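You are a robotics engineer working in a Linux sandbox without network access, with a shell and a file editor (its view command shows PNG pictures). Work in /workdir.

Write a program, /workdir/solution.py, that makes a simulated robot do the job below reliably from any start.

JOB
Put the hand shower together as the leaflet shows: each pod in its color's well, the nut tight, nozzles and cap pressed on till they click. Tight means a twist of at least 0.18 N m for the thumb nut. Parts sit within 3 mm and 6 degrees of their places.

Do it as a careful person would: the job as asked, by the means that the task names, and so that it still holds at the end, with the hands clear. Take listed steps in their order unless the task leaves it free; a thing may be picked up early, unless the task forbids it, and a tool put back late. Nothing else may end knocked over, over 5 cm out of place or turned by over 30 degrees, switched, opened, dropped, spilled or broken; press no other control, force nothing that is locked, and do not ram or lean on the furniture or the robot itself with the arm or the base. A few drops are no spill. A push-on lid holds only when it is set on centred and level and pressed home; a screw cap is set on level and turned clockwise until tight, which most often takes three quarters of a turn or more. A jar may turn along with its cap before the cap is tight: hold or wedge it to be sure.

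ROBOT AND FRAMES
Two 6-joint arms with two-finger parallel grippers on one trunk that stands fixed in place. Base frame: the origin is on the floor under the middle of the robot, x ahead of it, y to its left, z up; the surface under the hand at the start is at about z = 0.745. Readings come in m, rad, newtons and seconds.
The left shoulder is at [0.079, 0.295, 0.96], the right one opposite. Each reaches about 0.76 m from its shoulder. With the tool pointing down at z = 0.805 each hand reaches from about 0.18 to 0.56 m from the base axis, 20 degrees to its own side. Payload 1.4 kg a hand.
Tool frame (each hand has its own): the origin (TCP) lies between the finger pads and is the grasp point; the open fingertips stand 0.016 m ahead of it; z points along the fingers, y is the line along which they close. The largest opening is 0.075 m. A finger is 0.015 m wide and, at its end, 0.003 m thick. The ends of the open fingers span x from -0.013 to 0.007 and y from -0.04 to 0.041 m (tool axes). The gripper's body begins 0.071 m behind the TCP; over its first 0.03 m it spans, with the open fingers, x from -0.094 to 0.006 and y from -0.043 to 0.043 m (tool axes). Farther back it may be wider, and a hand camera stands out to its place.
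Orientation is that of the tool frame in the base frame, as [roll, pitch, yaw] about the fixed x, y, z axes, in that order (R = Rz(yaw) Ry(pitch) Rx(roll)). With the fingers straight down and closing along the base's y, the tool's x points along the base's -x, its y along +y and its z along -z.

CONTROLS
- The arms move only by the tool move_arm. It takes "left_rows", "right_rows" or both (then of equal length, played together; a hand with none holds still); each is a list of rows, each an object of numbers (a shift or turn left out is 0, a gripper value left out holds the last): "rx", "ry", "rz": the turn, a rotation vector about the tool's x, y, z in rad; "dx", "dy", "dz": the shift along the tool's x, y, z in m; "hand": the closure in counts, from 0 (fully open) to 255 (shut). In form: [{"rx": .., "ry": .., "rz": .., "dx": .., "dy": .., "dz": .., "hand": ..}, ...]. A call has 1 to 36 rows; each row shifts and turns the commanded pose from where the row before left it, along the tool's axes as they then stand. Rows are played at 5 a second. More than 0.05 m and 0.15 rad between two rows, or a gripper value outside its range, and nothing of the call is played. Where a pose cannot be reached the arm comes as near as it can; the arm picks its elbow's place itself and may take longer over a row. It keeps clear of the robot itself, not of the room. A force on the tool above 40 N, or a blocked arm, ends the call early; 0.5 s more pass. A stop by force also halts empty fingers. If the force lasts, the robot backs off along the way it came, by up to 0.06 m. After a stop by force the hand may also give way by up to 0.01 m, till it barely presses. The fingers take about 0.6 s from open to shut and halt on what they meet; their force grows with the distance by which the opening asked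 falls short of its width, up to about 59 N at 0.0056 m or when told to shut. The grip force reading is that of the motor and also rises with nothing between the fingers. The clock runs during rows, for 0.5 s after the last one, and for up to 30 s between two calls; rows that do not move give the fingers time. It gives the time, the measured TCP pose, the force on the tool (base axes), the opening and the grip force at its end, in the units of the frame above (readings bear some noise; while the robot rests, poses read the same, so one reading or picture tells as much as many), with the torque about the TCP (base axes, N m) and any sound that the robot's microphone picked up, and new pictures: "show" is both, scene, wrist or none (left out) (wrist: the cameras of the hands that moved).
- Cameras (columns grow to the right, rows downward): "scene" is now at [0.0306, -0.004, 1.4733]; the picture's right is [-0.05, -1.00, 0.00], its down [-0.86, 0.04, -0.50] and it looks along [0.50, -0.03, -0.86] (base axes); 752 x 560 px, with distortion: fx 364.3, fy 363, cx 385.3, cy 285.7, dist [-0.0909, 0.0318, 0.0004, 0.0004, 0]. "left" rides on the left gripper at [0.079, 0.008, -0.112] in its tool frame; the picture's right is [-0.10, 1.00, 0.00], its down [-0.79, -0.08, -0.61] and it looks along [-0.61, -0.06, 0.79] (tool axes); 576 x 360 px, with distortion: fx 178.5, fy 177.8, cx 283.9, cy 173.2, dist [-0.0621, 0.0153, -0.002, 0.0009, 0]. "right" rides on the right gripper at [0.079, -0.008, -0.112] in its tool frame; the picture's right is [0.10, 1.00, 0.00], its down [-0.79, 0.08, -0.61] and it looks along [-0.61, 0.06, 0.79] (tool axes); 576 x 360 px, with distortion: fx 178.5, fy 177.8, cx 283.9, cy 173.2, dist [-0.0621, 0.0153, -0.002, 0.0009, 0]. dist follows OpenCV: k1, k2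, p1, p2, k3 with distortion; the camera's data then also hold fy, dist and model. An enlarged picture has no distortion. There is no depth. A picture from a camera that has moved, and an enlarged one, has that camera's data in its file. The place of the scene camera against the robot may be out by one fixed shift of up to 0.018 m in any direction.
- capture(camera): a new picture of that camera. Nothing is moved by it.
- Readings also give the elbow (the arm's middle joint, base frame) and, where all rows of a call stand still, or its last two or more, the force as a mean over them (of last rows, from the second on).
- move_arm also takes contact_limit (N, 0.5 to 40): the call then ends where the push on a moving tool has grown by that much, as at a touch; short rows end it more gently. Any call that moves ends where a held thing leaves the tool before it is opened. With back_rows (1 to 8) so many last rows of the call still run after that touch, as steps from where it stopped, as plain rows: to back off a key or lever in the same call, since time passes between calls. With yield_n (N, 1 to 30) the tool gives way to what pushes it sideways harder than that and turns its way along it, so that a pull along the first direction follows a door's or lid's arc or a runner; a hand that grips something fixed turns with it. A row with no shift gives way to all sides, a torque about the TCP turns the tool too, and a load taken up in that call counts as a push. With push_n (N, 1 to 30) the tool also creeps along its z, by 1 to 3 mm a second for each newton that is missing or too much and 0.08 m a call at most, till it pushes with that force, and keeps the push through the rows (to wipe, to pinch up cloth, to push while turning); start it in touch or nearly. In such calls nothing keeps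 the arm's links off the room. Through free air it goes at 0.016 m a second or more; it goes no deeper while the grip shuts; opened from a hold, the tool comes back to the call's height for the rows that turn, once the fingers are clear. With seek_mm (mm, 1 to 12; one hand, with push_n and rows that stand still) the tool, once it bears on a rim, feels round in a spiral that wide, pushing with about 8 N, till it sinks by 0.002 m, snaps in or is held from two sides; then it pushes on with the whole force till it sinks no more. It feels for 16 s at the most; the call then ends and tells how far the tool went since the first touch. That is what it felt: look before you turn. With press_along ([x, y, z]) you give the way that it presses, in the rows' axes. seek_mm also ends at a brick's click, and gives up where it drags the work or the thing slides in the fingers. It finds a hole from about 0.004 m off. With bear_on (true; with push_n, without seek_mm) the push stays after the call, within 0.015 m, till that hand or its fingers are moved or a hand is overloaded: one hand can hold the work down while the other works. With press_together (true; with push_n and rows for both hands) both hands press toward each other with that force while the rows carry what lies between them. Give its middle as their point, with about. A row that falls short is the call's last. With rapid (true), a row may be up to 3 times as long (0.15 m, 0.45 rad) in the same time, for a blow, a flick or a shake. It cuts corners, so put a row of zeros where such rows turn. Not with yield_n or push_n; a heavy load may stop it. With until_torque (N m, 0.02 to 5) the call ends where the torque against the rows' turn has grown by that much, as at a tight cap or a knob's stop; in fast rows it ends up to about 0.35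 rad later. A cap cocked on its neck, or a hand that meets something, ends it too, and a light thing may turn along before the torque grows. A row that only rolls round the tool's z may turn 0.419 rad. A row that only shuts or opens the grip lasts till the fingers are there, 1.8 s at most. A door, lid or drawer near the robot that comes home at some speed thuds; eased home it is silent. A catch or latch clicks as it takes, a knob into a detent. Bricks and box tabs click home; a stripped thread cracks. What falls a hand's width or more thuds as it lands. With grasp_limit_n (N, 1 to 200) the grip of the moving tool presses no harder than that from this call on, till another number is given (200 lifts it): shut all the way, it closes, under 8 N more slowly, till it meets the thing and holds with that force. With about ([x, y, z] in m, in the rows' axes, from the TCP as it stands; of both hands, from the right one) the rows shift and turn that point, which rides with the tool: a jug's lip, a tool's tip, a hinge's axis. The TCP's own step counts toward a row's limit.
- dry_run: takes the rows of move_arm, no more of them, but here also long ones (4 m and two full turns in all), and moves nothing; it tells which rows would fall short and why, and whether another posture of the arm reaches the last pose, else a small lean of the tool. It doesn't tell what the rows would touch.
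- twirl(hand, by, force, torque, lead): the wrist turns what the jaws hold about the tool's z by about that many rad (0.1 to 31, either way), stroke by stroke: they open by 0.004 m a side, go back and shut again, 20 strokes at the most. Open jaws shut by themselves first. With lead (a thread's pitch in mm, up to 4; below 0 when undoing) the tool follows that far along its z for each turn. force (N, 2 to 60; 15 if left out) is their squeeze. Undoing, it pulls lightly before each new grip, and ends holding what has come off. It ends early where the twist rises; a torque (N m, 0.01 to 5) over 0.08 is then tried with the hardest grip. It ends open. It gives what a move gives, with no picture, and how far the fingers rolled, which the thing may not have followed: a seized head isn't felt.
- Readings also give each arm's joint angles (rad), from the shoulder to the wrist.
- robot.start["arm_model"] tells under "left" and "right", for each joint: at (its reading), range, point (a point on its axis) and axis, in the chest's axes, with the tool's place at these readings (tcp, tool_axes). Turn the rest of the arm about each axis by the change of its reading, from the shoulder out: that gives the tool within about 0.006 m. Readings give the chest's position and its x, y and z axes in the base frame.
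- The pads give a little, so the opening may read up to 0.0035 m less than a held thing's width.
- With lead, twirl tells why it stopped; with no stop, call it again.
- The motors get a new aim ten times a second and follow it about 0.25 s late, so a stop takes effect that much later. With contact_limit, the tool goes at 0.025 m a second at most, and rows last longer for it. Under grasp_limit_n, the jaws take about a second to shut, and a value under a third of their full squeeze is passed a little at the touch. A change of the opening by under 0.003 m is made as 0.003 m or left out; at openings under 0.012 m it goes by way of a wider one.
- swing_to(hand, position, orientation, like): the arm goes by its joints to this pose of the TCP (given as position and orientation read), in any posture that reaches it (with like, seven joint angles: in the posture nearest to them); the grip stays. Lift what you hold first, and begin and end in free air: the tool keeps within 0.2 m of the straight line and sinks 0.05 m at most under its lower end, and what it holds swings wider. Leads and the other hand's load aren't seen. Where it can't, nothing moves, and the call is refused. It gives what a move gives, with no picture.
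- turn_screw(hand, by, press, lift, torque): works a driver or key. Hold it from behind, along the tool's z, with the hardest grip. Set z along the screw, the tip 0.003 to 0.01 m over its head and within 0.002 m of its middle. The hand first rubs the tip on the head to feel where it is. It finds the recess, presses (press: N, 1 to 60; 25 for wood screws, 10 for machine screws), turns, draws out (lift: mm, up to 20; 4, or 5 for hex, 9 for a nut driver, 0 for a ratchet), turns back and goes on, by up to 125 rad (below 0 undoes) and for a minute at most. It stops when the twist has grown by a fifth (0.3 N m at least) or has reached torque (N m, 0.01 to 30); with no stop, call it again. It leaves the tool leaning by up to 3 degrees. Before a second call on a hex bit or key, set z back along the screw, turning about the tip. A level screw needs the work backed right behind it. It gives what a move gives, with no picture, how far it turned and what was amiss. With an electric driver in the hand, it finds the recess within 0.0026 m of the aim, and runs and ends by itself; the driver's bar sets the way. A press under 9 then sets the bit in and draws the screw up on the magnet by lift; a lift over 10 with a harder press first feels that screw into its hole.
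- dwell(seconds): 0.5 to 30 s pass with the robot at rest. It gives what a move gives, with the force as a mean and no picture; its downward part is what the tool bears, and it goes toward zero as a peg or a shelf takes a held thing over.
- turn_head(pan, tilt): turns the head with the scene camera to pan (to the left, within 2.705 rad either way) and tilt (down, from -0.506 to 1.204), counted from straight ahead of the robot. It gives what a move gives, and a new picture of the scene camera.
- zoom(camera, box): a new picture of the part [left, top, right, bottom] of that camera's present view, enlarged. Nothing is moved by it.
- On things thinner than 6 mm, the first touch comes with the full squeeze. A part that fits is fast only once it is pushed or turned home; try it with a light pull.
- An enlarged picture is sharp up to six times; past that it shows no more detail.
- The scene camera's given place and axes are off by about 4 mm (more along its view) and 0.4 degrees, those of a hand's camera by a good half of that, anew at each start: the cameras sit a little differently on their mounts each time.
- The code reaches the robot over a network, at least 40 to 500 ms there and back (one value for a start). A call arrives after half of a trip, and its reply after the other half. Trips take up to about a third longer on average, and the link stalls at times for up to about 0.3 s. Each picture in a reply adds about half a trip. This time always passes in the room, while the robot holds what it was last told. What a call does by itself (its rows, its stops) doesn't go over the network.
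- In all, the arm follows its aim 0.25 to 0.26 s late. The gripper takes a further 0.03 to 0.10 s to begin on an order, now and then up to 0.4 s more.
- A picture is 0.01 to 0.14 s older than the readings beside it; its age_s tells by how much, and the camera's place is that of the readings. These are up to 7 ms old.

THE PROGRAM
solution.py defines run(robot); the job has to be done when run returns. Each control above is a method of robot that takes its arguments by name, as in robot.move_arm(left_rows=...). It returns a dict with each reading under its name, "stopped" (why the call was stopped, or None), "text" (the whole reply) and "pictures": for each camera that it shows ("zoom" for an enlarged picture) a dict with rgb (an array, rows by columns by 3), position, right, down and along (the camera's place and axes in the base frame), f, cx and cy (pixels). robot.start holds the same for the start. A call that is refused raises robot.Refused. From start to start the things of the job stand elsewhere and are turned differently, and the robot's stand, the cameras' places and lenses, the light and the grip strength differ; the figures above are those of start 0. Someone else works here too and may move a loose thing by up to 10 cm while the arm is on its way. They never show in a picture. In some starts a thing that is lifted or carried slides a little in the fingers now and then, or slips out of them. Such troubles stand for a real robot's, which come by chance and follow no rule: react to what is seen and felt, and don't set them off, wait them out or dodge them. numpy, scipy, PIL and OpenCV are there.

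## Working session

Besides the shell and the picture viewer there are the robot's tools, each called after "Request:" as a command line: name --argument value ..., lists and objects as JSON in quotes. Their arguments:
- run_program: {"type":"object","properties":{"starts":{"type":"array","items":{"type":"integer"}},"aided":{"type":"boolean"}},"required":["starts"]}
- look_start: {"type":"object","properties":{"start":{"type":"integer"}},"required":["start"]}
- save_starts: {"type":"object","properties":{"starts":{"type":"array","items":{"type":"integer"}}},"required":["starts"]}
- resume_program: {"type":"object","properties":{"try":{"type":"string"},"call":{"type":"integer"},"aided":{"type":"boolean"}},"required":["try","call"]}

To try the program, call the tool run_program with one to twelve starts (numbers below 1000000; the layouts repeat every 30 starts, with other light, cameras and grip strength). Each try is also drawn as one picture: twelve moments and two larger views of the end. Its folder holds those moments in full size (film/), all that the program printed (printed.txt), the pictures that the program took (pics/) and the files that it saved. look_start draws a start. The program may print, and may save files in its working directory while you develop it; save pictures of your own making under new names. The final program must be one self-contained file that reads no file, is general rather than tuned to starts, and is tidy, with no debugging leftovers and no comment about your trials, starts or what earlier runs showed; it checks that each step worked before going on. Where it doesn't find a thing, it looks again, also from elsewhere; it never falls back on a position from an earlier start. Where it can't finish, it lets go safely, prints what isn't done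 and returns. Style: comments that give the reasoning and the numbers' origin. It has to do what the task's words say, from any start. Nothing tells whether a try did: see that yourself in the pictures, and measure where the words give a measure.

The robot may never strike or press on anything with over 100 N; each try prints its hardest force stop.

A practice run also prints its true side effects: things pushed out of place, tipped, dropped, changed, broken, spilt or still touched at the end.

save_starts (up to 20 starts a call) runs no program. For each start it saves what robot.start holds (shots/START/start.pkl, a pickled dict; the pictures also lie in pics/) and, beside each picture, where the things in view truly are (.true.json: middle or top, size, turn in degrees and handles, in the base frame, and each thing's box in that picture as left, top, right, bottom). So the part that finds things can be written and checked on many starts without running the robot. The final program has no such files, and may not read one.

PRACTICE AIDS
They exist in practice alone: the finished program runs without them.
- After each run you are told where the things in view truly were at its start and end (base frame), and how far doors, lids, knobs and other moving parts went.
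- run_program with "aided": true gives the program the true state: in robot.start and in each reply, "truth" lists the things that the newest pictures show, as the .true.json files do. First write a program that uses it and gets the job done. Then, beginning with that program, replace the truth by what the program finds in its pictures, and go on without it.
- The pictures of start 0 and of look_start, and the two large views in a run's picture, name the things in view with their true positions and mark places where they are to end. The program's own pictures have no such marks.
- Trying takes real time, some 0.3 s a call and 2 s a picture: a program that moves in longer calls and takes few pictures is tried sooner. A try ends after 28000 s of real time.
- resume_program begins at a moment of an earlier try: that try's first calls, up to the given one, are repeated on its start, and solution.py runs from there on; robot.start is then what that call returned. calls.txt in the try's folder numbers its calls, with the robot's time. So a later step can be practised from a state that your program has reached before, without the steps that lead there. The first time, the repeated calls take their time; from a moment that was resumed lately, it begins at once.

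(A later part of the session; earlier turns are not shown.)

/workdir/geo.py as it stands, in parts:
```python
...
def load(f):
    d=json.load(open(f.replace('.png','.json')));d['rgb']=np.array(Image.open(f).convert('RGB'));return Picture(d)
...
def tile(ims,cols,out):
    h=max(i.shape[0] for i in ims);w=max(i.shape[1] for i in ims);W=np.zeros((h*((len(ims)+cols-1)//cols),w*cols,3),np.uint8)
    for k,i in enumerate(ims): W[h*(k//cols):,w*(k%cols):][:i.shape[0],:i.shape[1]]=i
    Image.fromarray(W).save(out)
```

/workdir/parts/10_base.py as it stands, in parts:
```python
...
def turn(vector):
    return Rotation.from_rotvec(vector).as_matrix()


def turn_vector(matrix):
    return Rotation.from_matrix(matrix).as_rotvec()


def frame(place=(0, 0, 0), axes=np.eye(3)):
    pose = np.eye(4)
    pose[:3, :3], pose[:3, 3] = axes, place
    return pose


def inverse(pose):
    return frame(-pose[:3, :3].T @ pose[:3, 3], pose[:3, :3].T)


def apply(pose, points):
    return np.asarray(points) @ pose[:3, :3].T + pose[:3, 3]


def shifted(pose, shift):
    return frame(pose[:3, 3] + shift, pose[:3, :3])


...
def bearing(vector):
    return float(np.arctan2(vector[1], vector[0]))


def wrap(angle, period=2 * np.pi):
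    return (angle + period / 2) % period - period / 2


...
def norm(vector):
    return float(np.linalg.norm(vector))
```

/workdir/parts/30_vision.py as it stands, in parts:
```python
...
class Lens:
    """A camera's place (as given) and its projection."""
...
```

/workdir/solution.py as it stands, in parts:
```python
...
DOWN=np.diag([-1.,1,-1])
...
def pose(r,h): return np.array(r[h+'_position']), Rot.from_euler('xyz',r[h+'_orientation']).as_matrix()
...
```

```bash
cd /workdir && mkdir -p dev && cat > parts/40_arm.py <<'EOF'


# ---------------------------------------------------------------- the arms

class Chain:
    """Kinematics of one arm, for many poses at once."""
    JOINTS = [0, 1, 3, 4, 5, 6]   # the third of the seven readings is no joint

    def __init__(self, start, side):
        model = start['arm_model'][side]
        chest = frame(start['chest position'], np.transpose(start['chest axes']))
        self.at, self.limits, point, axis = (np.array(model[key], float)[self.JOINTS]
                                             for key in ('at', 'range', 'point', 'axis'))
        self.point = apply(chest, point)
        self.axis = axis @ chest[:3, :3].T / np.linalg.norm(axis, axis=1, keepdims=True)
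        axes = Rotation.from_matrix(np.transpose(model['tool_axes'])).as_matrix()
        self.tool = chest @ frame(model['tcp'], axes)
        self.hub = self.point[0, :2]

    def forward(self, q):
        """Tool poses (n x 4 x 4) and Jacobians (n x 6 x 6) for joint angles (n x 6)."""
        q = np.atleast_2d(q)
        steps = np.tile(np.eye(4), (len(q), 6, 1, 1))
        turns = turn(((q - self.at)[..., None] * self.axis).reshape(-1, 3)).reshape(-1, 6, 3, 3)
        steps[..., :3, :3] = turns
        steps[..., :3, 3] = self.point - np.einsum('njab,jb->nja', turns, self.point)
        for joint in range(1, 6):
            steps[:, joint] = steps[:, joint - 1] @ steps[:, joint]
        axes = np.einsum('njab,jb->nja', steps[..., :3, :3], self.axis)
        points = np.einsum('njab,jb->nja', steps[..., :3, :3], self.point) + steps[..., :3, 3]
        poses = steps[:, 5] @ self.tool
        moves = np.cross(axes, poses[:, None, :3, 3] - points)
        return poses, np.concatenate([moves, axes], 2).transpose(0, 2, 1)

    def solve(self, poses):
        """Joint angles for poses, and how far (rad) each stays from a limit; -1 if out of reach."""
        poses = np.reshape(poses, (-1, 4, 4))
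        # Begin from the start's posture, elbow up and hand down, swung round toward the pose.
        q = np.tile(self.at, (len(poses), 1))
        out = poses[:, :2, 3] - self.hub
        swing = np.arctan2(out[:, 1], out[:, 0]) - bearing(self.point[3, :2] - self.hub)
        q[:, 0] += wrap(swing) * self.axis[0, 2]
        q[:, 5] = 0
        for _ in range(25):
            now, jacobians = self.forward(q)
            miss = np.c_[poses[:, :3, 3] - now[:, :3, 3],
                         turn_vector(poses[:, :3, :3] @ now[:, :3, :3].transpose(0, 2, 1))]
            if np.abs(miss).max() < 1e-6:
                break
            across = jacobians.transpose(0, 2, 1)
            step = np.linalg.solve(across @ jacobians + 1e-5 * np.eye(6), across @ miss[..., None])
            step = step[..., 0] / np.maximum(1, np.abs(step).max(1) / 0.5)
            q = np.clip(q + step, *self.limits.T)
        room = np.minimum(q - self.limits[:, 0], self.limits[:, 1] - q).min(1)
        return q, np.where(np.abs(miss).max(1) < 1e-4, room, -1.0)


class Arm:
    """Moves one arm exactly, in spite of its soft joints and their friction.

    A joint rests until its aim is more than its `play` ahead of it, and then trails by that much.
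    So every path is sent with each joint's play added in the direction in which it has to turn.
    """
    PLAY = np.array([4.5, 21, 11, 9, 10, 8]) * 1e-3     # rad; measured as aim minus reading
    STIFFNESS = np.array([80, 80, 80, 10, 10, 10.0])     # N m / rad

    def __init__(self, robot, side):
        self.robot, self.side = robot, side
        self.chain = Chain(robot.start, side)
        self.play = self.PLAY.copy()
        self.read(robot.start)
        self.aim = self.q.copy()

    def read(self, reply):
        self.reply = reply
        self.q = np.array(reply[self.side + '_joint angles'])[Chain.JOINTS]
        self.width = reply[self.side + '_width']
        poses, jacobians = self.chain.forward(self.q)
        self.pose, self.jacobian = poses[0], jacobians[0]

    def send(self, aims, rest=2, hand=None, **options):
        """Play joint aims as rows, one each, and then `rest` rows that stand still."""
        poses = self.chain.forward(np.vstack([self.aim, aims]))[0]
        rows = []
        for before, after in zip(poses, poses[1:]):
            step = inverse(before) @ after
            shift, spin = step[:3, 3], turn_vector(step[:3, :3])
            pieces = int(max(norm(shift) / 0.049, norm(spin) / 0.148)) + 1
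            for piece in range(pieces):
                along = turn(-spin * piece / pieces) @ shift / pieces
                rows.append(dict(zip(('dx', 'dy', 'dz', 'rx', 'ry', 'rz'),
                                     map(float, (*along, *spin / pieces)))))
        rows += [{} for _ in range(rest)]
        if hand is not None:
            rows[0]['hand'] = hand
        self.aim = np.atleast_2d(aims)[-1].copy()
        for first in range(0, len(rows), 36):
            self.read(self.robot.move_arm(**{self.side + '_rows': rows[first:first + 36]}, **options))
            if self.reply['stopped']:
                break

    def leads(self, path):
        """The aims that make the joints follow a path."""
        aims, at, lead = [], self.q, self.aim - self.q
        for q in path:
            turning = np.abs(q - at) > 3e-4
            lead = np.where(turning, np.sign(q - at) * self.play, lead)
            at = np.where(turning, q, at)
            aims.append(at + lead)
        return np.array(aims)
EOF
cat > build.py <<'EOF'
import sys,glob,re
# usage: build.py [final] [extra files appended]
args=sys.argv[1:]; final='final' in args
src=''.join(open(f).read() for f in sorted(glob.glob('parts/*.py')))
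if final: src=''.join(l for l in src.splitlines(True) if '# DEV' not in l)
for f in args:
    if f.endswith('.py'): src+='\n\n'+open(f).read()
open('solution.py','w').write(src)
compile(src,'solution.py','exec'); print(len(src.splitlines()),'lines')
EOF
cat > dev/exp1.py <<'EOF'
import pickle
def tool_at(arm,p,roll=0,tilt=0):
    az=bearing(np.array(p[:2])-arm.chain.hub)
    return frame(p,turn(UP*(az+roll))@turn([0,-tilt,0])@DOWN)
def run(robot):
    log=[];rng=np.random.default_rng(1)
    side='left' if robot.start['left_position'][0]*1000%2<1 else 'right'
    a=Arm(robot,side);sg=1 if side=='left' else -1
    o=Arm(robot,'right' if side=='left' else 'left')
    def line(a,T,step):
        n=max(1,int(np.ceil(norm(T[:3,3]-a.pose[:3,3])/step)),int(np.ceil(norm(turn_vector(T[:3,:3]@a.pose[:3,:3].T))/0.12)))
        q,r=a.chain.solve(T);assert r[0]>0
        return a.q+(q[0]-a.q)*np.arange(1,n+1)[:,None]/n
    def rec(tag,goal,q0,aim0):
        r=a.reply
        log.append(dict(tag=tag,goal=goal,q0=q0,aim0=aim0,q=a.q,aim=a.aim.copy(),J=a.jacobian,pose=a.pose,F=r.get(side+'_mean force',r[side+'_force']),M=r[side+'_wrist_torque'],stop=r['stopped'],text=r['text'],t=r['clock']))
    def go(tag,path,centre=False,rest=2):
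        q0,aim0=a.q,a.aim.copy()
        a.send(a.leads(path),rest);rec(tag,path[-1],q0,aim0)
        if centre:
            q0,aim0=a.q,a.aim.copy();a.send(a.q[None],1);rec('centre',q0,q0,aim0)
    o.send(o.leads(line(o,tool_at(o,[0.15,-sg*0.5,0.98]),0.04)))
    c=np.array([0.36,sg*0.05,0.95])
    go('far',line(a,tool_at(a,c),0.04))
    for k in range(8):
        p=c+rng.uniform(-1,1,3)*[0.04,0.05,0.04]-[0.03,0,0]
        go('big',line(a,tool_at(a,p,rng.uniform(-.5,.5)),0.03),centre=k%2)
    # free table spot
    P=np.array([t['centre'][:2] for t in robot.start['truth']])
    cand=np.array([(x,y) for x in np.arange(P[:,0].min()+0.02,0.5,0.01) for y in sg*np.arange(0,0.3,0.01) if 0.36<norm(np.array([x,y])-a.chain.hub)<0.44])
    spot=cand[np.linalg.norm(cand[:,None]-P,axis=2).min(1).argmax()]
    go('far',line(a,tool_at(a,[*spot,0.92]),0.03));a.send(a.aim[None],0,hand=255)
    go('down',line(a,tool_at(a,[*spot,0.87]),0.01))
    for k in range(14):
        d=rng.uniform(0.3,2)*MM*ray(rng.uniform(0,6.28));dq=np.zeros(6);dq[3:5]=np.linalg.solve(a.jacobian[:2,3:5],d)
        go('fine',(a.q+dq)[None],centre=k>=7,rest=1)
    for k,d in enumerate((3,6,10,3,6,10,2,2,2,2,20)):
        go('desc%d'%d,line(a,shifted(a.pose,[0,0,-d*MM]),0.003),centre=k in(2,3,4))
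    go('touch',line(a,tool_at(a,[*spot,0.757]),0.004))
    qt=a.q.copy();J=a.jacobian.copy()
    for F in (5,10,15,20,28,15,0):
        q0,aim0=a.q,a.aim.copy();aim=qt+J[:3].T@[0,0,-F]/a.STIFFNESS
        a.send(a.aim+(aim-a.aim)*np.array([[.33],[.67],[1]]),3);rec('press%d'%F,qt,q0,aim0)
    go('up',line(a,tool_at(a,[*spot,0.80]),0.01))
    go('touch',line(a,tool_at(a,[*spot,0.757]),0.005))
    q0,aim0=a.q,a.aim.copy()
    a.read(robot.move_arm(**{side+'_rows':[{}]*12},push_n=20));rec('push_n',qt,q0,aim0)
    q0,aim0=a.q,a.aim.copy();a.send(a.aim[None],3);rec('after',qt,q0,aim0)
    go('up',line(a,tool_at(a,[*spot,0.88]),0.02))
    pickle.dump(log,open('log.pkl','wb'))
EOF
python3 build.py dev/exp1.py && ./py -c "
import pickle,time,numpy as np
from solution import *
class R: start=pickle.load(open('shots/4/start.pkl','rb'))
for s in ('left','right'):
    a=Arm(R,s); print(a.pose[:3,3]-R.start[s+'_position'])
    T=[tool_at(a,[x,0,0.8],r,t) for x in (0.3,0.4,0.5) for r in (-1.9,-1,0,1,1.9) for t in (0,0.5)]
    t=time.time();q,r=a.chain.solve(T);print(time.time()-t,r.round(2))
"
```

```text
611 lines
[-4.80951653e-04 -5.93995997e-05  2.23838525e-05]
0.006081581115722656 [ 0.27  0.01  0.71  1.02  0.66  0.9   0.71  1.02  0.27  0.01  0.25  0.03
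  0.49  0.96  0.4   1.24  0.49  0.96  0.25  0.03  0.24 -1.   -1.    0.69
 -1.    1.1  -1.    0.69  0.24 -1.  ]
[ 0.00062724 -0.00021923  0.00033343]
0.005765676498413086 [ 0.27  0.01  0.71  1.02  0.66  0.89  0.71  1.02  0.27  0.01  0.25  0.03
  0.49  0.96  0.4   1.24  0.49  0.96  0.25  0.03  0.24 -1.   -1.    0.69
 -1.    1.1  -1.    0.69  0.24 -1.  ]
```

Request:
run_program --starts '[34,35,39]' --aided true

```text
start 34: the program crashed; ended at 13 s after 5 calls; force stops 0; side effects: none; picture: runs/009_start34/film.png
truly, at the start (base frame, m): hand shower body middle [0.559, -0.088, 0.783], turned -96.0 degrees; white filter pod middle [0.447, 0.175, 0.758], turned 75.0 degrees; black filter pod middle [0.347, -0.023, 0.758], turned 151.0 degrees; orange filter pod middle [0.366, 0.034, 0.758], turned 61.0 degrees; spacer ring middle [0.576, 0.172, 0.754], turned -127.0 degrees; spreader plate middle [0.4, 0.288, 0.754], turned -154.0 degrees; rotor middle [0.515, 0.309, 0.752], turned -78.0 degrees; face plate middle [0.571, -0.405, 0.76], turned -28.0 degrees; spray nozzle middle [0.42, 0.083, 0.754], turned -26.0 degrees; spray nozzle middle [0.393, -0.257, 0.754], turned -145.0 degrees; spray nozzle middle [0.4, -0.206, 0.754], turned 70.0 degrees; spray nozzle middle [0.406, -0.332, 0.754], turned 138.0 degrees; thumb nut middle [0.456, -0.246, 0.754], turned 124.0 degrees; center cap middle [0.443, -0.094, 0.752], turned 124.0 degrees
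truly, at the end (base frame, m): hand shower body middle [0.559, -0.088, 0.783], turned -96.0 degrees; white filter pod middle [0.447, 0.175, 0.758], turned 75.0 degrees; black filter pod middle [0.347, -0.023, 0.758], turned 151.0 degrees; orange filter pod middle [0.366, 0.034, 0.758], turned 61.0 degrees; spacer ring middle [0.576, 0.172, 0.754], turned -127.0 degrees; spreader plate middle [0.4, 0.288, 0.754], turned -154.0 degrees; rotor middle [0.515, 0.309, 0.752], turned -78.0 degrees; face plate middle [0.571, -0.405, 0.76], turned -28.0 degrees; spray nozzle middle [0.42, 0.083, 0.754], turned -26.0 degrees; spray nozzle middle [0.393, -0.257, 0.754], turned -145.0 degrees; spray nozzle middle [0.4, -0.206, 0.754], turned 70.0 degrees; spray nozzle middle [0.406, -0.332, 0.754], turned 138.0 degrees; thumb nut middle [0.456, -0.246, 0.754], turned 124.0 degrees; center cap middle [0.443, -0.094, 0.752], turned 124.0 degrees; glass shade middle [0.42, -0.695, 0.775], turned -73.0 degrees
Traceback (most recent call last):
  File "solution.py", line 588, in run
    go('big',line(a,tool_at(a,p,rng.uniform(-.5,.5)),0.03),centre=k%2)
             ~~~~^^^^^^^^^^^^^^^^^^^^^^^^^^^^^^^^^^^^^^^^^
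  File "solution.py", line 573, in line
    q,r=a.chain.solve(T);assert r[0]>0
                                ^^^^^^
AssertionError

start 35: the program ran to its end; ended at 115 s after 65 calls; force stops 0; side effects: none; picture: runs/009_start35/film.png
truly, at the start (base frame, m): hand shower body middle [0.466, -0.054, 0.783], turned -99.0 degrees; white filter pod middle [0.358, 0.397, 0.758], turned 104.0 degrees; black filter pod middle [0.262, -0.125, 0.758], turned 135.0 degrees; orange filter pod middle [0.272, 0.378, 0.758], turned -178.0 degrees; spacer ring middle [0.277, 0.124, 0.754], turned 126.0 degrees; spreader plate middle [0.383, 0.272, 0.754], turned 6.0 degrees; rotor middle [0.574, 0.266, 0.752], turned 173.0 degrees; face plate middle [0.544, -0.451, 0.76], turned 84.0 degrees; spray nozzle middle [0.317, -0.047, 0.754], turned 175.0 degrees; spray nozzle middle [0.436, 0.146, 0.754], turned -12.0 degrees; spray nozzle middle [0.327, -0.192, 0.754], turned -35.0 degrees; spray nozzle middle [0.243, -0.429, 0.754], turned -73.0 degrees; thumb nut middle [0.378, -0.222, 0.754], turned 83.0 degrees; center cap middle [0.301, -0.252, 0.752], turned -120.0 degrees; leaflet middle [0.667, -0.038, 0.878], turned -92.0 degrees
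truly, at the end (base frame, m): hand shower body middle [0.466, -0.054, 0.783], turned -99.0 degrees; white filter pod middle [0.358, 0.397, 0.758], turned 104.0 degrees; black filter pod middle [0.262, -0.125, 0.758], turned 135.0 degrees; orange filter pod middle [0.272, 0.378, 0.758], turned -178.0 degrees; spacer ring middle [0.277, 0.124, 0.754], turned 126.0 degrees; spreader plate middle [0.383, 0.272, 0.754], turned 6.0 degrees; rotor middle [0.574, 0.266, 0.752], turned 173.0 degrees; face plate middle [0.544, -0.451, 0.76], turned 84.0 degrees; spray nozzle middle [0.317, -0.047, 0.754], turned 175.0 degrees; spray nozzle middle [0.436, 0.146, 0.754], turned -12.0 degrees; spray nozzle middle [0.327, -0.192, 0.754], turned -35.0 degrees; thumb nut middle [0.378, -0.222, 0.754], turned 83.0 degrees; center cap middle [0.301, -0.252, 0.752], turned -120.0 degrees; leaflet middle [0.667, -0.038, 0.878], turned -92.0 degrees; glass shade middle [0.495, -0.635, 0.775], turned -90.0 degrees; glass shade middle [0.32, -0.695, 0.775], turned -73.0 degrees

start 39: the program crashed; ended at 11 s after 5 calls; force stops 0; side effects: none; picture: runs/009_start39/film.png
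truly, at the start (base frame, m): hand shower body middle [0.462, -0.106, 0.783], turned -99.0 degrees; white filter pod middle [0.558, 0.304, 0.758], turned -170.0 degrees; black filter pod middle [0.495, 0.187, 0.758], turned 93.0 degrees; orange filter pod middle [0.307, -0.086, 0.758], turned -137.0 degrees; spacer ring middle [0.394, 0.125, 0.754], turned 169.0 degrees; spreader plate middle [0.357, 0.356, 0.754], turned 163.0 degrees; rotor middle [0.247, 0.171, 0.752], turned 99.0 degrees; face plate middle [0.513, -0.363, 0.76], turned 99.0 degrees; spray nozzle middle [0.32, -0.003, 0.754], turned -56.0 degrees; spray nozzle middle [0.263, -0.422, 0.754], turned -44.0 degrees; spray nozzle middle [0.28, 0.04, 0.754], turned 7.0 degrees; spray nozzle middle [0.277, -0.186, 0.754], turned -53.0 degrees; thumb nut middle [0.319, -0.235, 0.754], turned -15.0 degrees; center cap middle [0.571, -0.005, 0.752], turned 165.0 degrees
truly, at the end (base frame, m): hand shower body middle [0.462, -0.106, 0.783], turned -99.0 degrees; white filter pod middle [0.558, 0.304, 0.758], turned -170.0 degrees; black filter pod middle [0.495, 0.187, 0.758], turned 93.0 degrees; orange filter pod middle [0.307, -0.086, 0.758], turned -137.0 degrees; spacer ring middle [0.394, 0.125, 0.754], turned 169.0 degrees; spreader plate middle [0.357, 0.356, 0.754], turned 163.0 degrees; rotor middle [0.247, 0.171, 0.752], turned 99.0 degrees; face plate middle [0.513, -0.363, 0.76], turned 99.0 degrees; spray nozzle middle [0.32, -0.003, 0.754], turned -56.0 degrees; spray nozzle middle [0.263, -0.422, 0.754], turned -44.0 degrees; spray nozzle middle [0.28, 0.04, 0.754], turned 7.0 degrees; spray nozzle middle [0.277, -0.186, 0.754], turned -53.0 degrees; thumb nut middle [0.319, -0.235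, 0.754], turned -15.0 degrees; center cap middle [0.571, -0.005, 0.752], turned 165.0 degrees; glass shade middle [0.32, -0.695, 0.775], turned -73.0 degrees; glass shade middle [0.495, -0.635, 0.775], turned -90.0 degrees
Traceback (most recent call last):
  File "solution.py", line 588, in run
    go('big',line(a,tool_at(a,p,rng.uniform(-.5,.5)),0.03),centre=k%2)
             ~~~~^^^^^^^^^^^^^^^^^^^^^^^^^^^^^^^^^^^^^^^^^
  File "solution.py", line 573, in line
    q,r=a.chain.solve(T);assert r[0]>0
                                ^^^^^^
AssertionError
```

```bash
cd /workdir && cat > dev/an1.py <<'EOF'
import pickle,sys,numpy as np
np.set_printoptions(precision=1,suppress=True,linewidth=220,floatmode='fixed')
f=lambda v:' '.join('%6.1f'%x for x in v)
for e in pickle.load(open(sys.argv[1],'rb')):
    J=e['J'];err=(J@(e['q']-e['goal']))[:3]*1e3
    print('%-8s want'%e['tag'],f((e['goal']-e['q0'])*1e3),'| err',f((e['q']-e['goal'])*1e3),'| lead',f((e['aim']-e['q'])*1e3),'| mm',f(err),'| F',f(e['F']),e['stop'] or '')
EOF
./py dev/an1.py runs/009_start35/log.pkl
```

```text
far      want  -89.2  351.4 -424.8   75.0   11.8 -770.8 | err    1.2   -0.4   14.8   -6.0    0.2   -0.2 | lead   -5.7   21.4  -25.8   15.0    9.8   -7.8 | mm   -1.7   -0.8   -3.2 | F   -3.1   -2.5   -1.4 
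big      want  175.3   25.1   57.3  -90.8   -0.2 -405.1 | err    1.7    2.9   -1.3   -1.2    0.2    0.1 | lead    2.8   18.1   12.3   -7.8    9.8   -8.1 | mm   -0.1    0.8   -0.9 | F   -0.1    0.1    1.1 
big      want -123.0 -203.7  102.2  101.1   -0.2  485.9 | err   -1.0   -2.3    5.8   -3.1    2.2   -5.9 | lead   -3.5  -18.7    5.2   12.1    7.8   13.9 | mm    0.2   -1.1   -0.6 | F    2.5    2.6    1.1 
centre   want    0.0    0.0    0.0    0.0    0.0    0.0 | err    0.0    0.0    2.0   -2.0   -2.0    0.0 | lead    0.0    0.0   -2.0    2.0    2.0    0.0 | mm   -0.2    0.3   -0.5 | F    1.1   -0.1    1.9 
big      want -107.5  -46.9   88.2  -41.7   -0.2 -108.6 | err   -2.5   -0.1    2.8   -3.3    3.2    3.6 | lead   -2.0  -20.9    8.2   -5.7   -1.0  -11.6 | mm    0.9   -0.9   -0.7 | F    3.0    2.0    1.0 
big      want  183.5  165.1 -111.4  -53.1   -3.2   71.9 | err    4.5    1.9    2.4   -2.9   -4.8    2.1 | lead    0.0   19.1  -13.4   -6.1   -5.2    5.9 | mm   -1.9    1.8   -1.3 | F   -2.7   -2.8   -1.4 
centre   want    0.0    0.0    0.0    0.0    0.0    0.0 | err    0.0    0.0   -1.0    1.0    0.0    0.0 | lead    0.0    0.0    1.0   -1.0    0.0    0.0 | mm    0.0    0.0    0.3 | F   -0.2    0.0    0.7 
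big      want  -69.5 -166.8  281.9 -116.5    4.8  166.8 | err   -1.5    0.8   -4.9    1.5    2.2   -1.8 | lead   -3.0  -21.8   15.9  -10.5    7.8    9.8 | mm    1.3   -0.1    0.8 | F    2.3    2.0    0.7 
big      want  -39.8   99.6 -234.9  137.9   -2.2 -639.6 | err    0.8    7.4   -6.1   11.1    0.2    1.6 | lead   -5.3   13.6   -4.9   -2.1  -10.2   -9.6 | mm   -1.2   -0.6   -0.8 | F   -3.1   -2.4   -1.0 
centre   want    0.0    0.0    0.0    0.0    0.0    0.0 | err    2.0    0.0   -1.0    0.0    2.0   -2.0 | lead   -2.0    0.0    1.0    0.0   -2.0    2.0 | mm    0.0    0.4    0.2 | F   -1.1   -0.6    0.1 
big      want  -14.4  228.9 -399.4  159.1   -2.2  632.8 | err    0.4    5.1   -2.6  -15.1   -1.8    4.2 | lead   -4.9   15.9   -8.4   24.1   -8.2    3.8 | mm    2.7    3.2   -2.1 | F   -3.8   -2.9   -2.1 
big      want  141.5 -165.2  279.2 -101.5    1.8  139.5 | err    5.5    2.2   -1.2   -0.5    2.2    1.5 | lead   -1.0  -23.2   12.2   -8.5    7.8    6.5 | mm   -1.1    1.4   -0.6 | F    2.5    3.1    1.2 
centre   want    0.0    0.0    0.0    0.0    0.0    0.0 | err    0.0    2.0    1.0    0.0   -2.0    0.0 | lead    0.0   -2.0   -1.0    0.0    2.0    0.0 | mm   -0.4    0.0   -0.9 | F   -1.2   -1.0   -0.8 
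far      want -828.7  282.9 -370.1   83.8   -0.2 -346.8 | err   -6.3   -3.9    6.1    1.2   12.2    4.8 | lead    1.8   24.9  -17.1    7.8  -10.0  -12.8 | mm   -1.3   -4.6    0.4 | F   -5.0   -0.3   -1.0 
down     want    6.3  -10.0  220.0 -211.4  -12.2   -4.8 | err    0.7    7.0    5.0   -3.6    3.2    1.8 | lead    3.8  -28.0    6.0   -5.4  -13.2   -9.8 | mm   -1.1   -0.2   -4.1 | F    5.5   -0.3    0.1 
fine     want    0.0    0.0    0.0   -0.8    8.1    0.0 | err    0.0    0.0    2.0    0.8    0.9    0.0 | lead    3.8  -28.0    4.0   -9.8    9.1   -9.8 | mm   -0.7   -0.2   -0.4 | F    2.1   -1.4   -0.4 
fine     want    0.0    0.0    0.0   -4.8    4.2    0.0 | err    0.0    0.0   -2.0   -2.2   -4.2    0.0 | lead    3.8  -28.0    6.0   -6.8   14.2   -9.8 | mm    1.0    0.7    0.3 | F    5.7    0.0    0.2 
fine     want    0.0    0.0    0.0    1.5    0.3    0.0 | err    0.0   -4.0    9.0    5.5   -0.3    0.0 | lead    3.8  -24.0   -3.0    3.5   10.3   -9.8 | mm   -3.3   -0.0    0.1 | F    2.3   -0.3    0.1 
fine     want    0.0    0.0    0.0   -4.2   -2.3    0.0 | err    0.0   -1.0    2.0    3.2   -0.7    0.0 | lead    3.8  -23.0   -5.0  -12.2   -9.3   -9.8 | mm   -1.2    0.1    0.2 | F    0.0   -1.0   -0.1 
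fine     want    0.0    0.0    0.0   -3.4    6.8    0.0 | err    0.0    0.0   -2.0    3.4    0.2    0.0 | lead    3.8  -23.0   -3.0  -12.4    9.8   -9.8 | mm   -0.3   -0.0    0.6 | F    0.1   -0.5   -0.8 
fine     want    0.0    0.0    0.0    0.2   -7.9    0.0 | err    0.0    0.0    0.0   -4.2    1.9    0.0 | lead    3.8  -23.0   -3.0   -8.4  -11.9   -9.8 | mm    1.0   -0.3   -0.2 | F    3.5    1.1   -0.4 
fine     want    0.0    0.0    0.0    7.2    0.4    0.0 | err    0.0    0.0    0.0   -0.2    3.6    0.0 | lead    3.8  -23.0   -3.0    9.2    6.4   -9.8 | mm    0.1   -0.6   -0.0 | F    2.9   -0.4   -0.2 
fine     want    0.0    0.0    0.0    0.0    7.0    0.0 | err    0.0    0.0    0.0   -0.0   -0.0    0.0 | lead    3.8  -23.0   -3.0    9.2   10.0   -9.8 | mm    0.0    0.0   -0.0 | F    3.7   -0.6   -0.4 
centre   want    0.0    0.0    0.0    0.0    0.0    0.0 | err    0.0    1.0    2.0   -2.0    0.0    0.0 | lead    0.0   -1.0   -2.0    2.0    0.0    0.0 | mm   -0.1   -0.0   -0.9 | F    2.8    0.5    0.6 
fine     want    0.0    0.0    0.0   -0.9    3.0    0.0 | err   -1.0   -1.0    1.0    0.9   -3.0    0.0 | lead    1.0    0.0   -3.0   -9.9   13.0    0.0 | mm   -0.4    0.1    0.2 | F   -2.6    0.5   -0.6 
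centre   want    0.0    0.0    0.0    0.0    0.0    0.0 | err    0.0    1.0   -1.0   -1.0    0.0    0.0 | lead    0.0   -1.0    1.0    1.0    0.0    0.0 | mm    0.4    0.0   -0.3 | F    2.8    0.9    1.4 
fine     want    0.0    0.0    0.0   -1.3    8.6    0.0 | err    0.0    0.0    1.0   -0.7   -1.6    0.0 | lead    0.0   -1.0    0.0   -8.3   11.6    0.0 | mm   -0.1    0.3   -0.2 | F    1.4   -0.8    0.3 
centre   want    0.0    0.0    0.0    0.0    0.0    0.0 | err    0.0    0.0    0.0    0.0   -2.0    0.0 | lead    0.0    0.0    0.0    0.0    2.0    0.0 | mm   -0.0    0.3   -0.0 | F    2.5   -0.3    0.4 
fine     want    0.0    0.0    0.0   -0.8    3.6    0.0 | err    0.0    0.0    0.0   -3.2   -1.6    0.0 | lead    0.0    0.0    0.0   -5.8   11.6    0.0 | mm    0.8    0.3   -0.2 | F    0.8    0.0    0.4 
centre   want    0.0    0.0    0.0    0.0    0.0    0.0 | err    0.0    0.0    0.0    0.0   -2.0    0.0 | lead    0.0    0.0    0.0    0.0    2.0    0.0 | mm   -0.0    0.3   -0.0 | F   -0.1    0.6    0.3 
fine     want    0.0    0.0    0.0   -2.3   -1.8    0.0 | err    0.0    0.0    2.0   -0.7   -0.2    0.0 | lead    0.0    0.0   -2.0   -8.3   -9.8    0.0 | mm   -0.4    0.0   -0.4 | F   -1.2   -0.1    0.2 
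centre   want    0.0    0.0    0.0    0.0    0.0    0.0 | err    0.0    0.0    0.0   -2.0    2.0    0.0 | lead    0.0    0.0    0.0    2.0   -2.0    0.0 | mm    0.5   -0.3   -0.1 | F    1.6   -0.1    0.0 
fine     want    0.0    0.0    0.0   -4.6    8.2    0.0 | err    0.0   -1.0    2.0    2.6   -1.2    0.0 | lead    0.0    1.0   -2.0  -11.6   11.2    0.0 | mm   -1.0    0.2    0.1 | F   -2.0   -0.2   -1.3 
centre   want    0.0    0.0    0.0    0.0    0.0    0.0 | err    0.0    1.0    0.0    2.0   -2.0    0.0 | lead    0.0   -1.0    0.0   -2.0    2.0    0.0 | mm   -0.6    0.3   -0.3 | F    0.0    0.1   -0.1 
fine     want    0.0    0.0    0.0    7.3   -2.1    0.0 | err    0.0    0.0   -2.0    1.7    0.1    0.0 | lead    0.0   -1.0    2.0    7.3  -10.1    0.0 | mm    0.1   -0.0    0.5 | F    0.6    0.6   -0.2 
centre   want    0.0    0.0    0.0    0.0    0.0    0.0 | err    0.0    0.0    0.0   -2.0    2.0    0.0 | lead    0.0    0.0    0.0    2.0   -2.0    0.0 | mm    0.5   -0.3   -0.1 | F    1.3    0.4    0.0 
desc3    want   -0.0    1.5    9.3  -10.7    0.0   -0.0 | err    0.0    0.5    2.7    0.7   -0.0    0.0 | lead    0.0   20.5    8.3   -9.7   -2.0    0.0 | mm   -0.9   -0.0   -0.7 | F   -0.7    0.2    0.9 
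desc6    want   -0.0    3.5   17.6  -21.0    0.0   -0.0 | err    0.0   -1.5    5.4   -6.0   -0.0    0.0 | lead    0.0   22.5    5.6   -3.0   -2.0    0.0 | mm    0.1    0.0   -0.8 | F    0.0    0.1    1.1 
desc10   want   -0.0    7.3   26.7  -34.0    0.0   -0.0 | err    0.0   -2.3    1.3   -2.0   -0.0    0.0 | lead    0.0   23.3    9.7   -7.0   -2.0    0.0 | mm    0.4    0.0    0.6 | F    0.1   -0.3    1.4 
centre   want    0.0    0.0    0.0    0.0    0.0    0.0 | err    0.0   -2.0    0.0    2.0    0.0    0.0 | lead    0.0    2.0    0.0   -2.0    0.0    0.0 | mm   -0.2   -0.0    0.9 | F    2.2   -0.3    1.3 
desc3    want   -0.0    2.4    7.6  -10.0    0.0   -0.0 | err    0.0   -0.4    2.4   -3.0   -0.0    0.0 | lead    0.0   21.4    8.6   -6.0    0.0    0.0 | mm    0.1    0.0   -0.4 | F    0.0    0.3    1.2 
centre   want    0.0    0.0    0.0    0.0    0.0    0.0 | err    0.0   -2.0    0.0    0.0    0.0    0.0 | lead    0.0    2.0    0.0    0.0    0.0    0.0 | mm    0.2    0.0    0.8 | F    1.6   -0.1   -0.1 
desc6    want   -0.0    5.3   14.5  -19.7    0.0   -0.0 | err    0.0   -1.3   12.5   -4.3   -0.0    0.0 | lead    0.0   22.3   -1.5   -4.7    0.0    0.0 | mm   -2.4   -0.1   -2.2 | F   -1.1   -0.1    0.7 
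centre   want    0.0    0.0    0.0    0.0    0.0    0.0 | err    0.0   -2.0   -2.0    0.0    0.0    0.0 | lead    0.0    2.0    2.0    0.0    0.0    0.0 | mm    0.8    0.0    1.2 | F    3.1    0.0    1.6 
desc10   want   -0.0   10.2   21.7  -31.9    0.0   -0.0 | err    0.0   -6.2    6.3   -6.1   -0.0    0.0 | lead    0.0   27.2    4.7   -2.9    0.0    0.0 | mm    0.4    0.0    1.0 | F   -0.1   -0.2    1.1 
desc2    want   -0.0    2.2    4.1   -6.3    0.0   -0.0 | err    0.0    2.8   -4.1    6.3   -0.0    0.0 | lead    0.0   18.2   15.1  -15.3    0.0    0.0 | mm   -0.7   -0.0   -0.0 | F   -0.8    0.0    1.0 
desc2    want   -0.0    2.2    4.0   -6.2    0.0   -0.0 | err    0.0   -2.2    4.0   -2.8   -0.0    0.0 | lead    0.0   23.2    7.0   -6.2    0.0    0.0 | mm   -0.2   -0.0   -0.0 | F    0.1    0.2    1.2 
desc2    want   -0.0    2.3    3.9   -6.2    0.0   -0.0 | err    0.0   -2.3    0.1   -0.8   -0.0    0.0 | lead    0.0   23.3   10.9   -8.2    0.0    0.0 | mm    0.5    0.0    0.9 | F   -0.1    0.1    1.6 
desc2    want   -0.0    2.3    3.9   -6.2    0.0   -0.0 | err    0.0    0.7   -3.9    4.2   -0.0    0.0 | lead    0.0   20.3   14.9  -13.2    0.0    0.0 | mm    0.1    0.0    0.7 | F   -0.3    0.2    1.2 
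desc20   want   -0.0   25.8   34.1  -59.9    0.0   -0.0 | err    0.0   -2.8    0.9    1.9   -0.0    0.0 | lead    0.0   23.8   10.1  -10.9    0.0    0.0 | mm   -0.3   -0.0    1.0 | F    0.2    0.2    1.4 
touch    want    0.3   85.8   20.5 -114.7  -31.2   -1.8 | err   -0.3  -10.8    9.5   -0.3    5.2   -3.2 | lead    0.0   31.8    1.5   -8.7  -15.2   -4.8 | mm   -1.0   -1.2    2.7 | F   -1.3   -0.4    3.4 
press5   want    0.0    0.0    0.0    0.0    0.0    0.0 | err    0.0    0.0    0.0    0.0    2.0    0.0 | lead    0.0   25.8   11.8  -21.8   -2.5    0.1 | mm    0.0   -0.3    0.0 | F    0.7   -0.2    4.7 
press10  want    0.0    0.0    0.0    0.0   -2.0    0.0 | err    1.0    2.0    0.0   -3.0    2.0    0.0 | lead   -1.0   49.5   23.5  -40.6   -3.1    0.2 | mm    0.3    0.1   -1.0 | F    0.1   -0.3    9.8 
press15  want   -1.0   -2.0    0.0    3.0   -2.0    0.0 | err    1.0    4.0    3.0   -7.0    4.0    0.0 | lead   -1.0   73.3   32.3  -58.5   -5.6    0.3 | mm   -0.1   -0.2   -2.5 | F    0.3    0.1   14.4 
press20  want   -1.0   -4.0   -3.0    7.0   -4.0    0.0 | err    1.0    2.0    8.0  -14.0    4.0    0.0 | lead   -1.0  101.1   39.0  -73.3   -6.2    0.5 | mm    0.2   -0.2   -2.9 | F    2.7   -0.4   19.2 
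press28  want   -1.0   -2.0   -8.0   14.0   -4.0    0.0 | err    1.0    9.0    5.0  -12.0    4.0    0.0 | lead   -1.0  135.3   60.8 -110.2   -7.0    0.6 | mm   -0.7   -0.2   -5.2 | F   -1.3    0.0   25.2 
press15  want   -1.0   -9.0   -5.0   12.0   -4.0    0.0 | err    1.0    2.0    5.0   -7.0    4.0    0.0 | lead   -1.0   75.3   30.3  -58.5   -5.6    0.3 | mm   -0.4   -0.2   -2.1 | F   -1.9   -0.2   13.9 
press0   want   -1.0   -2.0   -5.0    7.0   -4.0    0.0 | err    1.0   -3.0    1.0    4.0    4.0    0.0 | lead   -1.0    3.0   -1.0   -4.0   -4.0    0.0 | mm   -0.7   -0.3    1.2 | F   -2.3   -0.1    0.6 
up       want   -0.7  -55.6  -57.8  113.0   -9.2    3.2 | err   -0.3    6.6    5.8   -0.0    2.2    2.8 | lead   -4.2  -27.6  -16.8    9.0  -12.2    5.2 | mm   -2.9   -0.4   -3.9 | F    0.1   -0.1   -1.4 
touch    want    0.3   62.8   41.5 -116.7   -2.2   -2.8 | err   -2.3   -6.8    2.5    6.7    2.2   -0.2 | lead   -2.2   27.8    8.5  -15.7  -12.2   -7.8 | mm   -1.1   -1.4    2.6 | F    0.6    0.2    3.5 
push_n   want    2.0   -4.0    7.0   -7.0    3.0   -3.0 | err    0.0   16.0  -14.0    7.0   -3.0    3.0 | lead   -4.2   15.8   15.5  -15.7  -12.2   -7.8 | mm   -0.2    0.6   -3.7 | F   -2.4   -0.2   13.3 
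after    want    0.0  -16.0   14.0   -7.0    3.0   -3.0 | err    0.0   16.0  -14.0    7.0   -3.0    3.0 | lead   -4.2   15.8   15.5  -15.7  -12.2   -7.8 | mm   -0.2    0.6   -3.7 | F   -4.1   -0.0   19.0 
up       want    0.3 -140.5 -243.2  376.3   -2.2    0.2 | err   -2.3   28.5  136.2 -149.3    2.2   -0.2 | lead   -2.2  -49.5 -147.2  158.3  -12.2   -7.8 | mm   -6.9   -1.5  -46.1 | F   -0.2    0.1   -1.2 
```

```bash
cd /workdir && cat > dev/an2.py <<'EOF'
import pickle,sys,numpy as np
from solution import *
np.set_printoptions(precision=2,suppress=True,linewidth=220,floatmode='fixed')
class R: start=pickle.load(open('shots/5/start.pkl','rb'))
L=pickle.load(open('runs/008_start5/log.pkl','rb'))
a=Arm(R,'left')
for e in L[:22]:
    s=e['state'];a.read(s)
    T=frame(s['left_position'],Rotation.from_euler('xyz',s['left_orientation']).as_matrix())
    q,_=a.chain.solve(T)
    C=inverse(T)@Lens(e['pic']).pose
    print('%-28s'%e['tag'][:28],(a.pose[:3,3]-T[:3,3])*1e3,(a.q-q[0])*1e3,C[:3,3]*1e3,s['left_position'],s['left_joint angles'][4:])
EOF
./py dev/an2.py
```

```text
spreader roll0               [0.38 0.04 0.05] [-0.23 -0.39  0.11 -1.51  0.36  1.43] [  79.43    8.12 -112.35] [0.4065, 0.272, 0.8375] [0.881, 1.578, 0.014]
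spreader at[0.03, 0, 0]      [-0.03 -0.25  0.23] [ 0.71 -0.14 -0.69  1.09  0.46  1.36] [  79.17    8.01 -112.13] [0.4331, 0.2712, 0.8326] [0.927, 1.578, 0.007]
spreader from[0.03, 0, 0]    [-0.33  0.33  0.11] [-0.67  0.59 -0.98  2.63  0.72  0.99] [  79.37    8.33 -112.33] [0.4003, 0.2725, 0.8243] [0.878, 1.578, 0.009]
spreader at[-0.03, 0, 0]     [-0.25 -0.28 -0.09] [ 1.25  0.52 -0.14  0.85  0.74  0.90] [  79.60    8.40 -112.17] [0.371, 0.2727, 0.8237] [0.817, 1.578, 0.009]
spreader from[-0.03, 0, 0]   [ 0.00 -0.07  0.04] [-0.04  0.17 -0.40  0.46 -0.57 -0.38] [  79.56    8.39 -112.03] [0.4025, 0.2714, 0.8321] [0.855, 1.578, 0.007]
spreader at[0, 0.03, 0]      [-0.26 -0.06 -0.49] [-0.20  2.44 -1.29  1.63 -0.44  1.45] [  79.19    8.35 -112.21] [0.4038, 0.2998, 0.832] [0.855, 1.578, -0.061]
spreader from[0, 0.03, 0]    [-0.42  0.20 -0.17] [-0.64 -0.87  2.21 -0.98 -0.33  0.01] [  79.89    8.17 -111.91] [0.4037, 0.2732, 0.8315] [0.859, 1.578, -0.01]
spreader at[0, -0.03, 0]     [-0.26  0.06 -0.31] [-0.81 -0.50  2.17 -1.78 -1.35  0.85] [  79.65    8.49 -111.98] [0.4041, 0.2427, 0.8307] [0.862, 1.576, 0.066]
spreader from[0, -0.03, 0]   [-0.40 -0.13 -0.20] [ 0.49  0.98 -0.32  1.54  0.34  1.14] [  79.18    8.21 -112.13] [0.4076, 0.2704, 0.8306] [0.862, 1.578, 0.014]
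spreader at[0, 0, 0.03]      [-0.10  0.03 -0.00] [ 0.01  0.76 -0.96  1.40 -0.18 -1.34] [  79.40    8.56 -112.07] [0.3999, 0.2714, 0.8484] [0.96, 1.578, 0.01]
spreader from[0, 0, 0.03]    [-0.33  0.16 -0.38] [ 0.29 -0.34  2.28 -1.71  1.39 -0.06] [  79.51    7.93 -112.14] [0.4062, 0.2704, 0.8366] [0.876, 1.578, 0.01]
spreader at[0, 0, -0.02]     [ 0.02 -0.01 -0.09] [ 1.08 -0.42  0.98 -1.33  2.41  0.74] [  79.39    8.26 -112.12] [0.4057, 0.2698, 0.8163] [0.813, 1.578, 0.012]
spreader from[0, 0, -0.02]   [-0.21  0.30 -0.35] [-1.19  0.05  1.57 -1.40 -1.13 -1.53] [  79.37    8.23 -112.17] [0.3961, 0.2708, 0.8194] [0.857, 1.576, 0.01]
finger0                      [0.59 0.21 0.42] [-1.58 -0.48 -1.52  0.20 -2.14 -1.92] [  79.24    8.34 -112.22] [0.3963, 0.2708, 0.8196] [0.857, 1.576, 0.01]
fingerz0                     [0.59 0.21 0.42] [-1.58 -0.48 -1.52  0.20 -2.14 -1.92] [  79.24    8.34 -112.22] [0.3963, 0.2708, 0.8196] [0.857, 1.576, 0.01]
finger128                    [0.09 0.01 0.22] [-0.95 -1.72  1.45 -1.52 -2.16 -1.29] [  79.66    8.60 -112.20] [0.3968, 0.271, 0.8198] [0.857, 1.576, 0.01]
fingerz128                   [0.09 0.01 0.22] [-0.95 -1.72  1.45 -1.52 -2.16 -1.29] [  79.56    8.61 -112.21] [0.3968, 0.271, 0.8198] [0.857, 1.576, 0.01]
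finger255                    [-0.27 -0.26  0.02] [ 0.08 -1.59  2.35 -1.57 -2.15 -2.26] [  79.65    8.70 -112.08] [0.3971, 0.2706, 0.82] [0.857, 1.576, 0.01]
fingerz255                   [-0.27 -0.26  0.02] [ 0.08 -1.59  2.35 -1.57 -2.15 -2.26] [  79.57    8.90 -112.08] [0.3971, 0.2706, 0.82] [0.857, 1.576, 0.01]
spreader roll45              [ 0.09 -0.38 -0.19] [ 1.39 -0.24  1.00 -1.73  0.75  0.91] [  79.18    8.06 -111.99] [0.4009, 0.2875, 0.8349] [0.843, 1.576, 0.651]
spreader roll90              [-0.88 -0.67 -0.13] [ 1.98 -0.99  1.99  1.13  0.47  0.52] [  79.32    8.20 -112.25] [0.3869, 0.2929, 0.8356] [0.777, 1.576, 1.365]
spreader roll-45             [-0.10 -0.14 -0.03] [ 0.00 -0.25  0.43 -0.30 -0.79  0.62] [  80.05    8.26 -112.31] [0.3994, 0.2564, 0.8366] [0.846, 1.574, -0.654]
```

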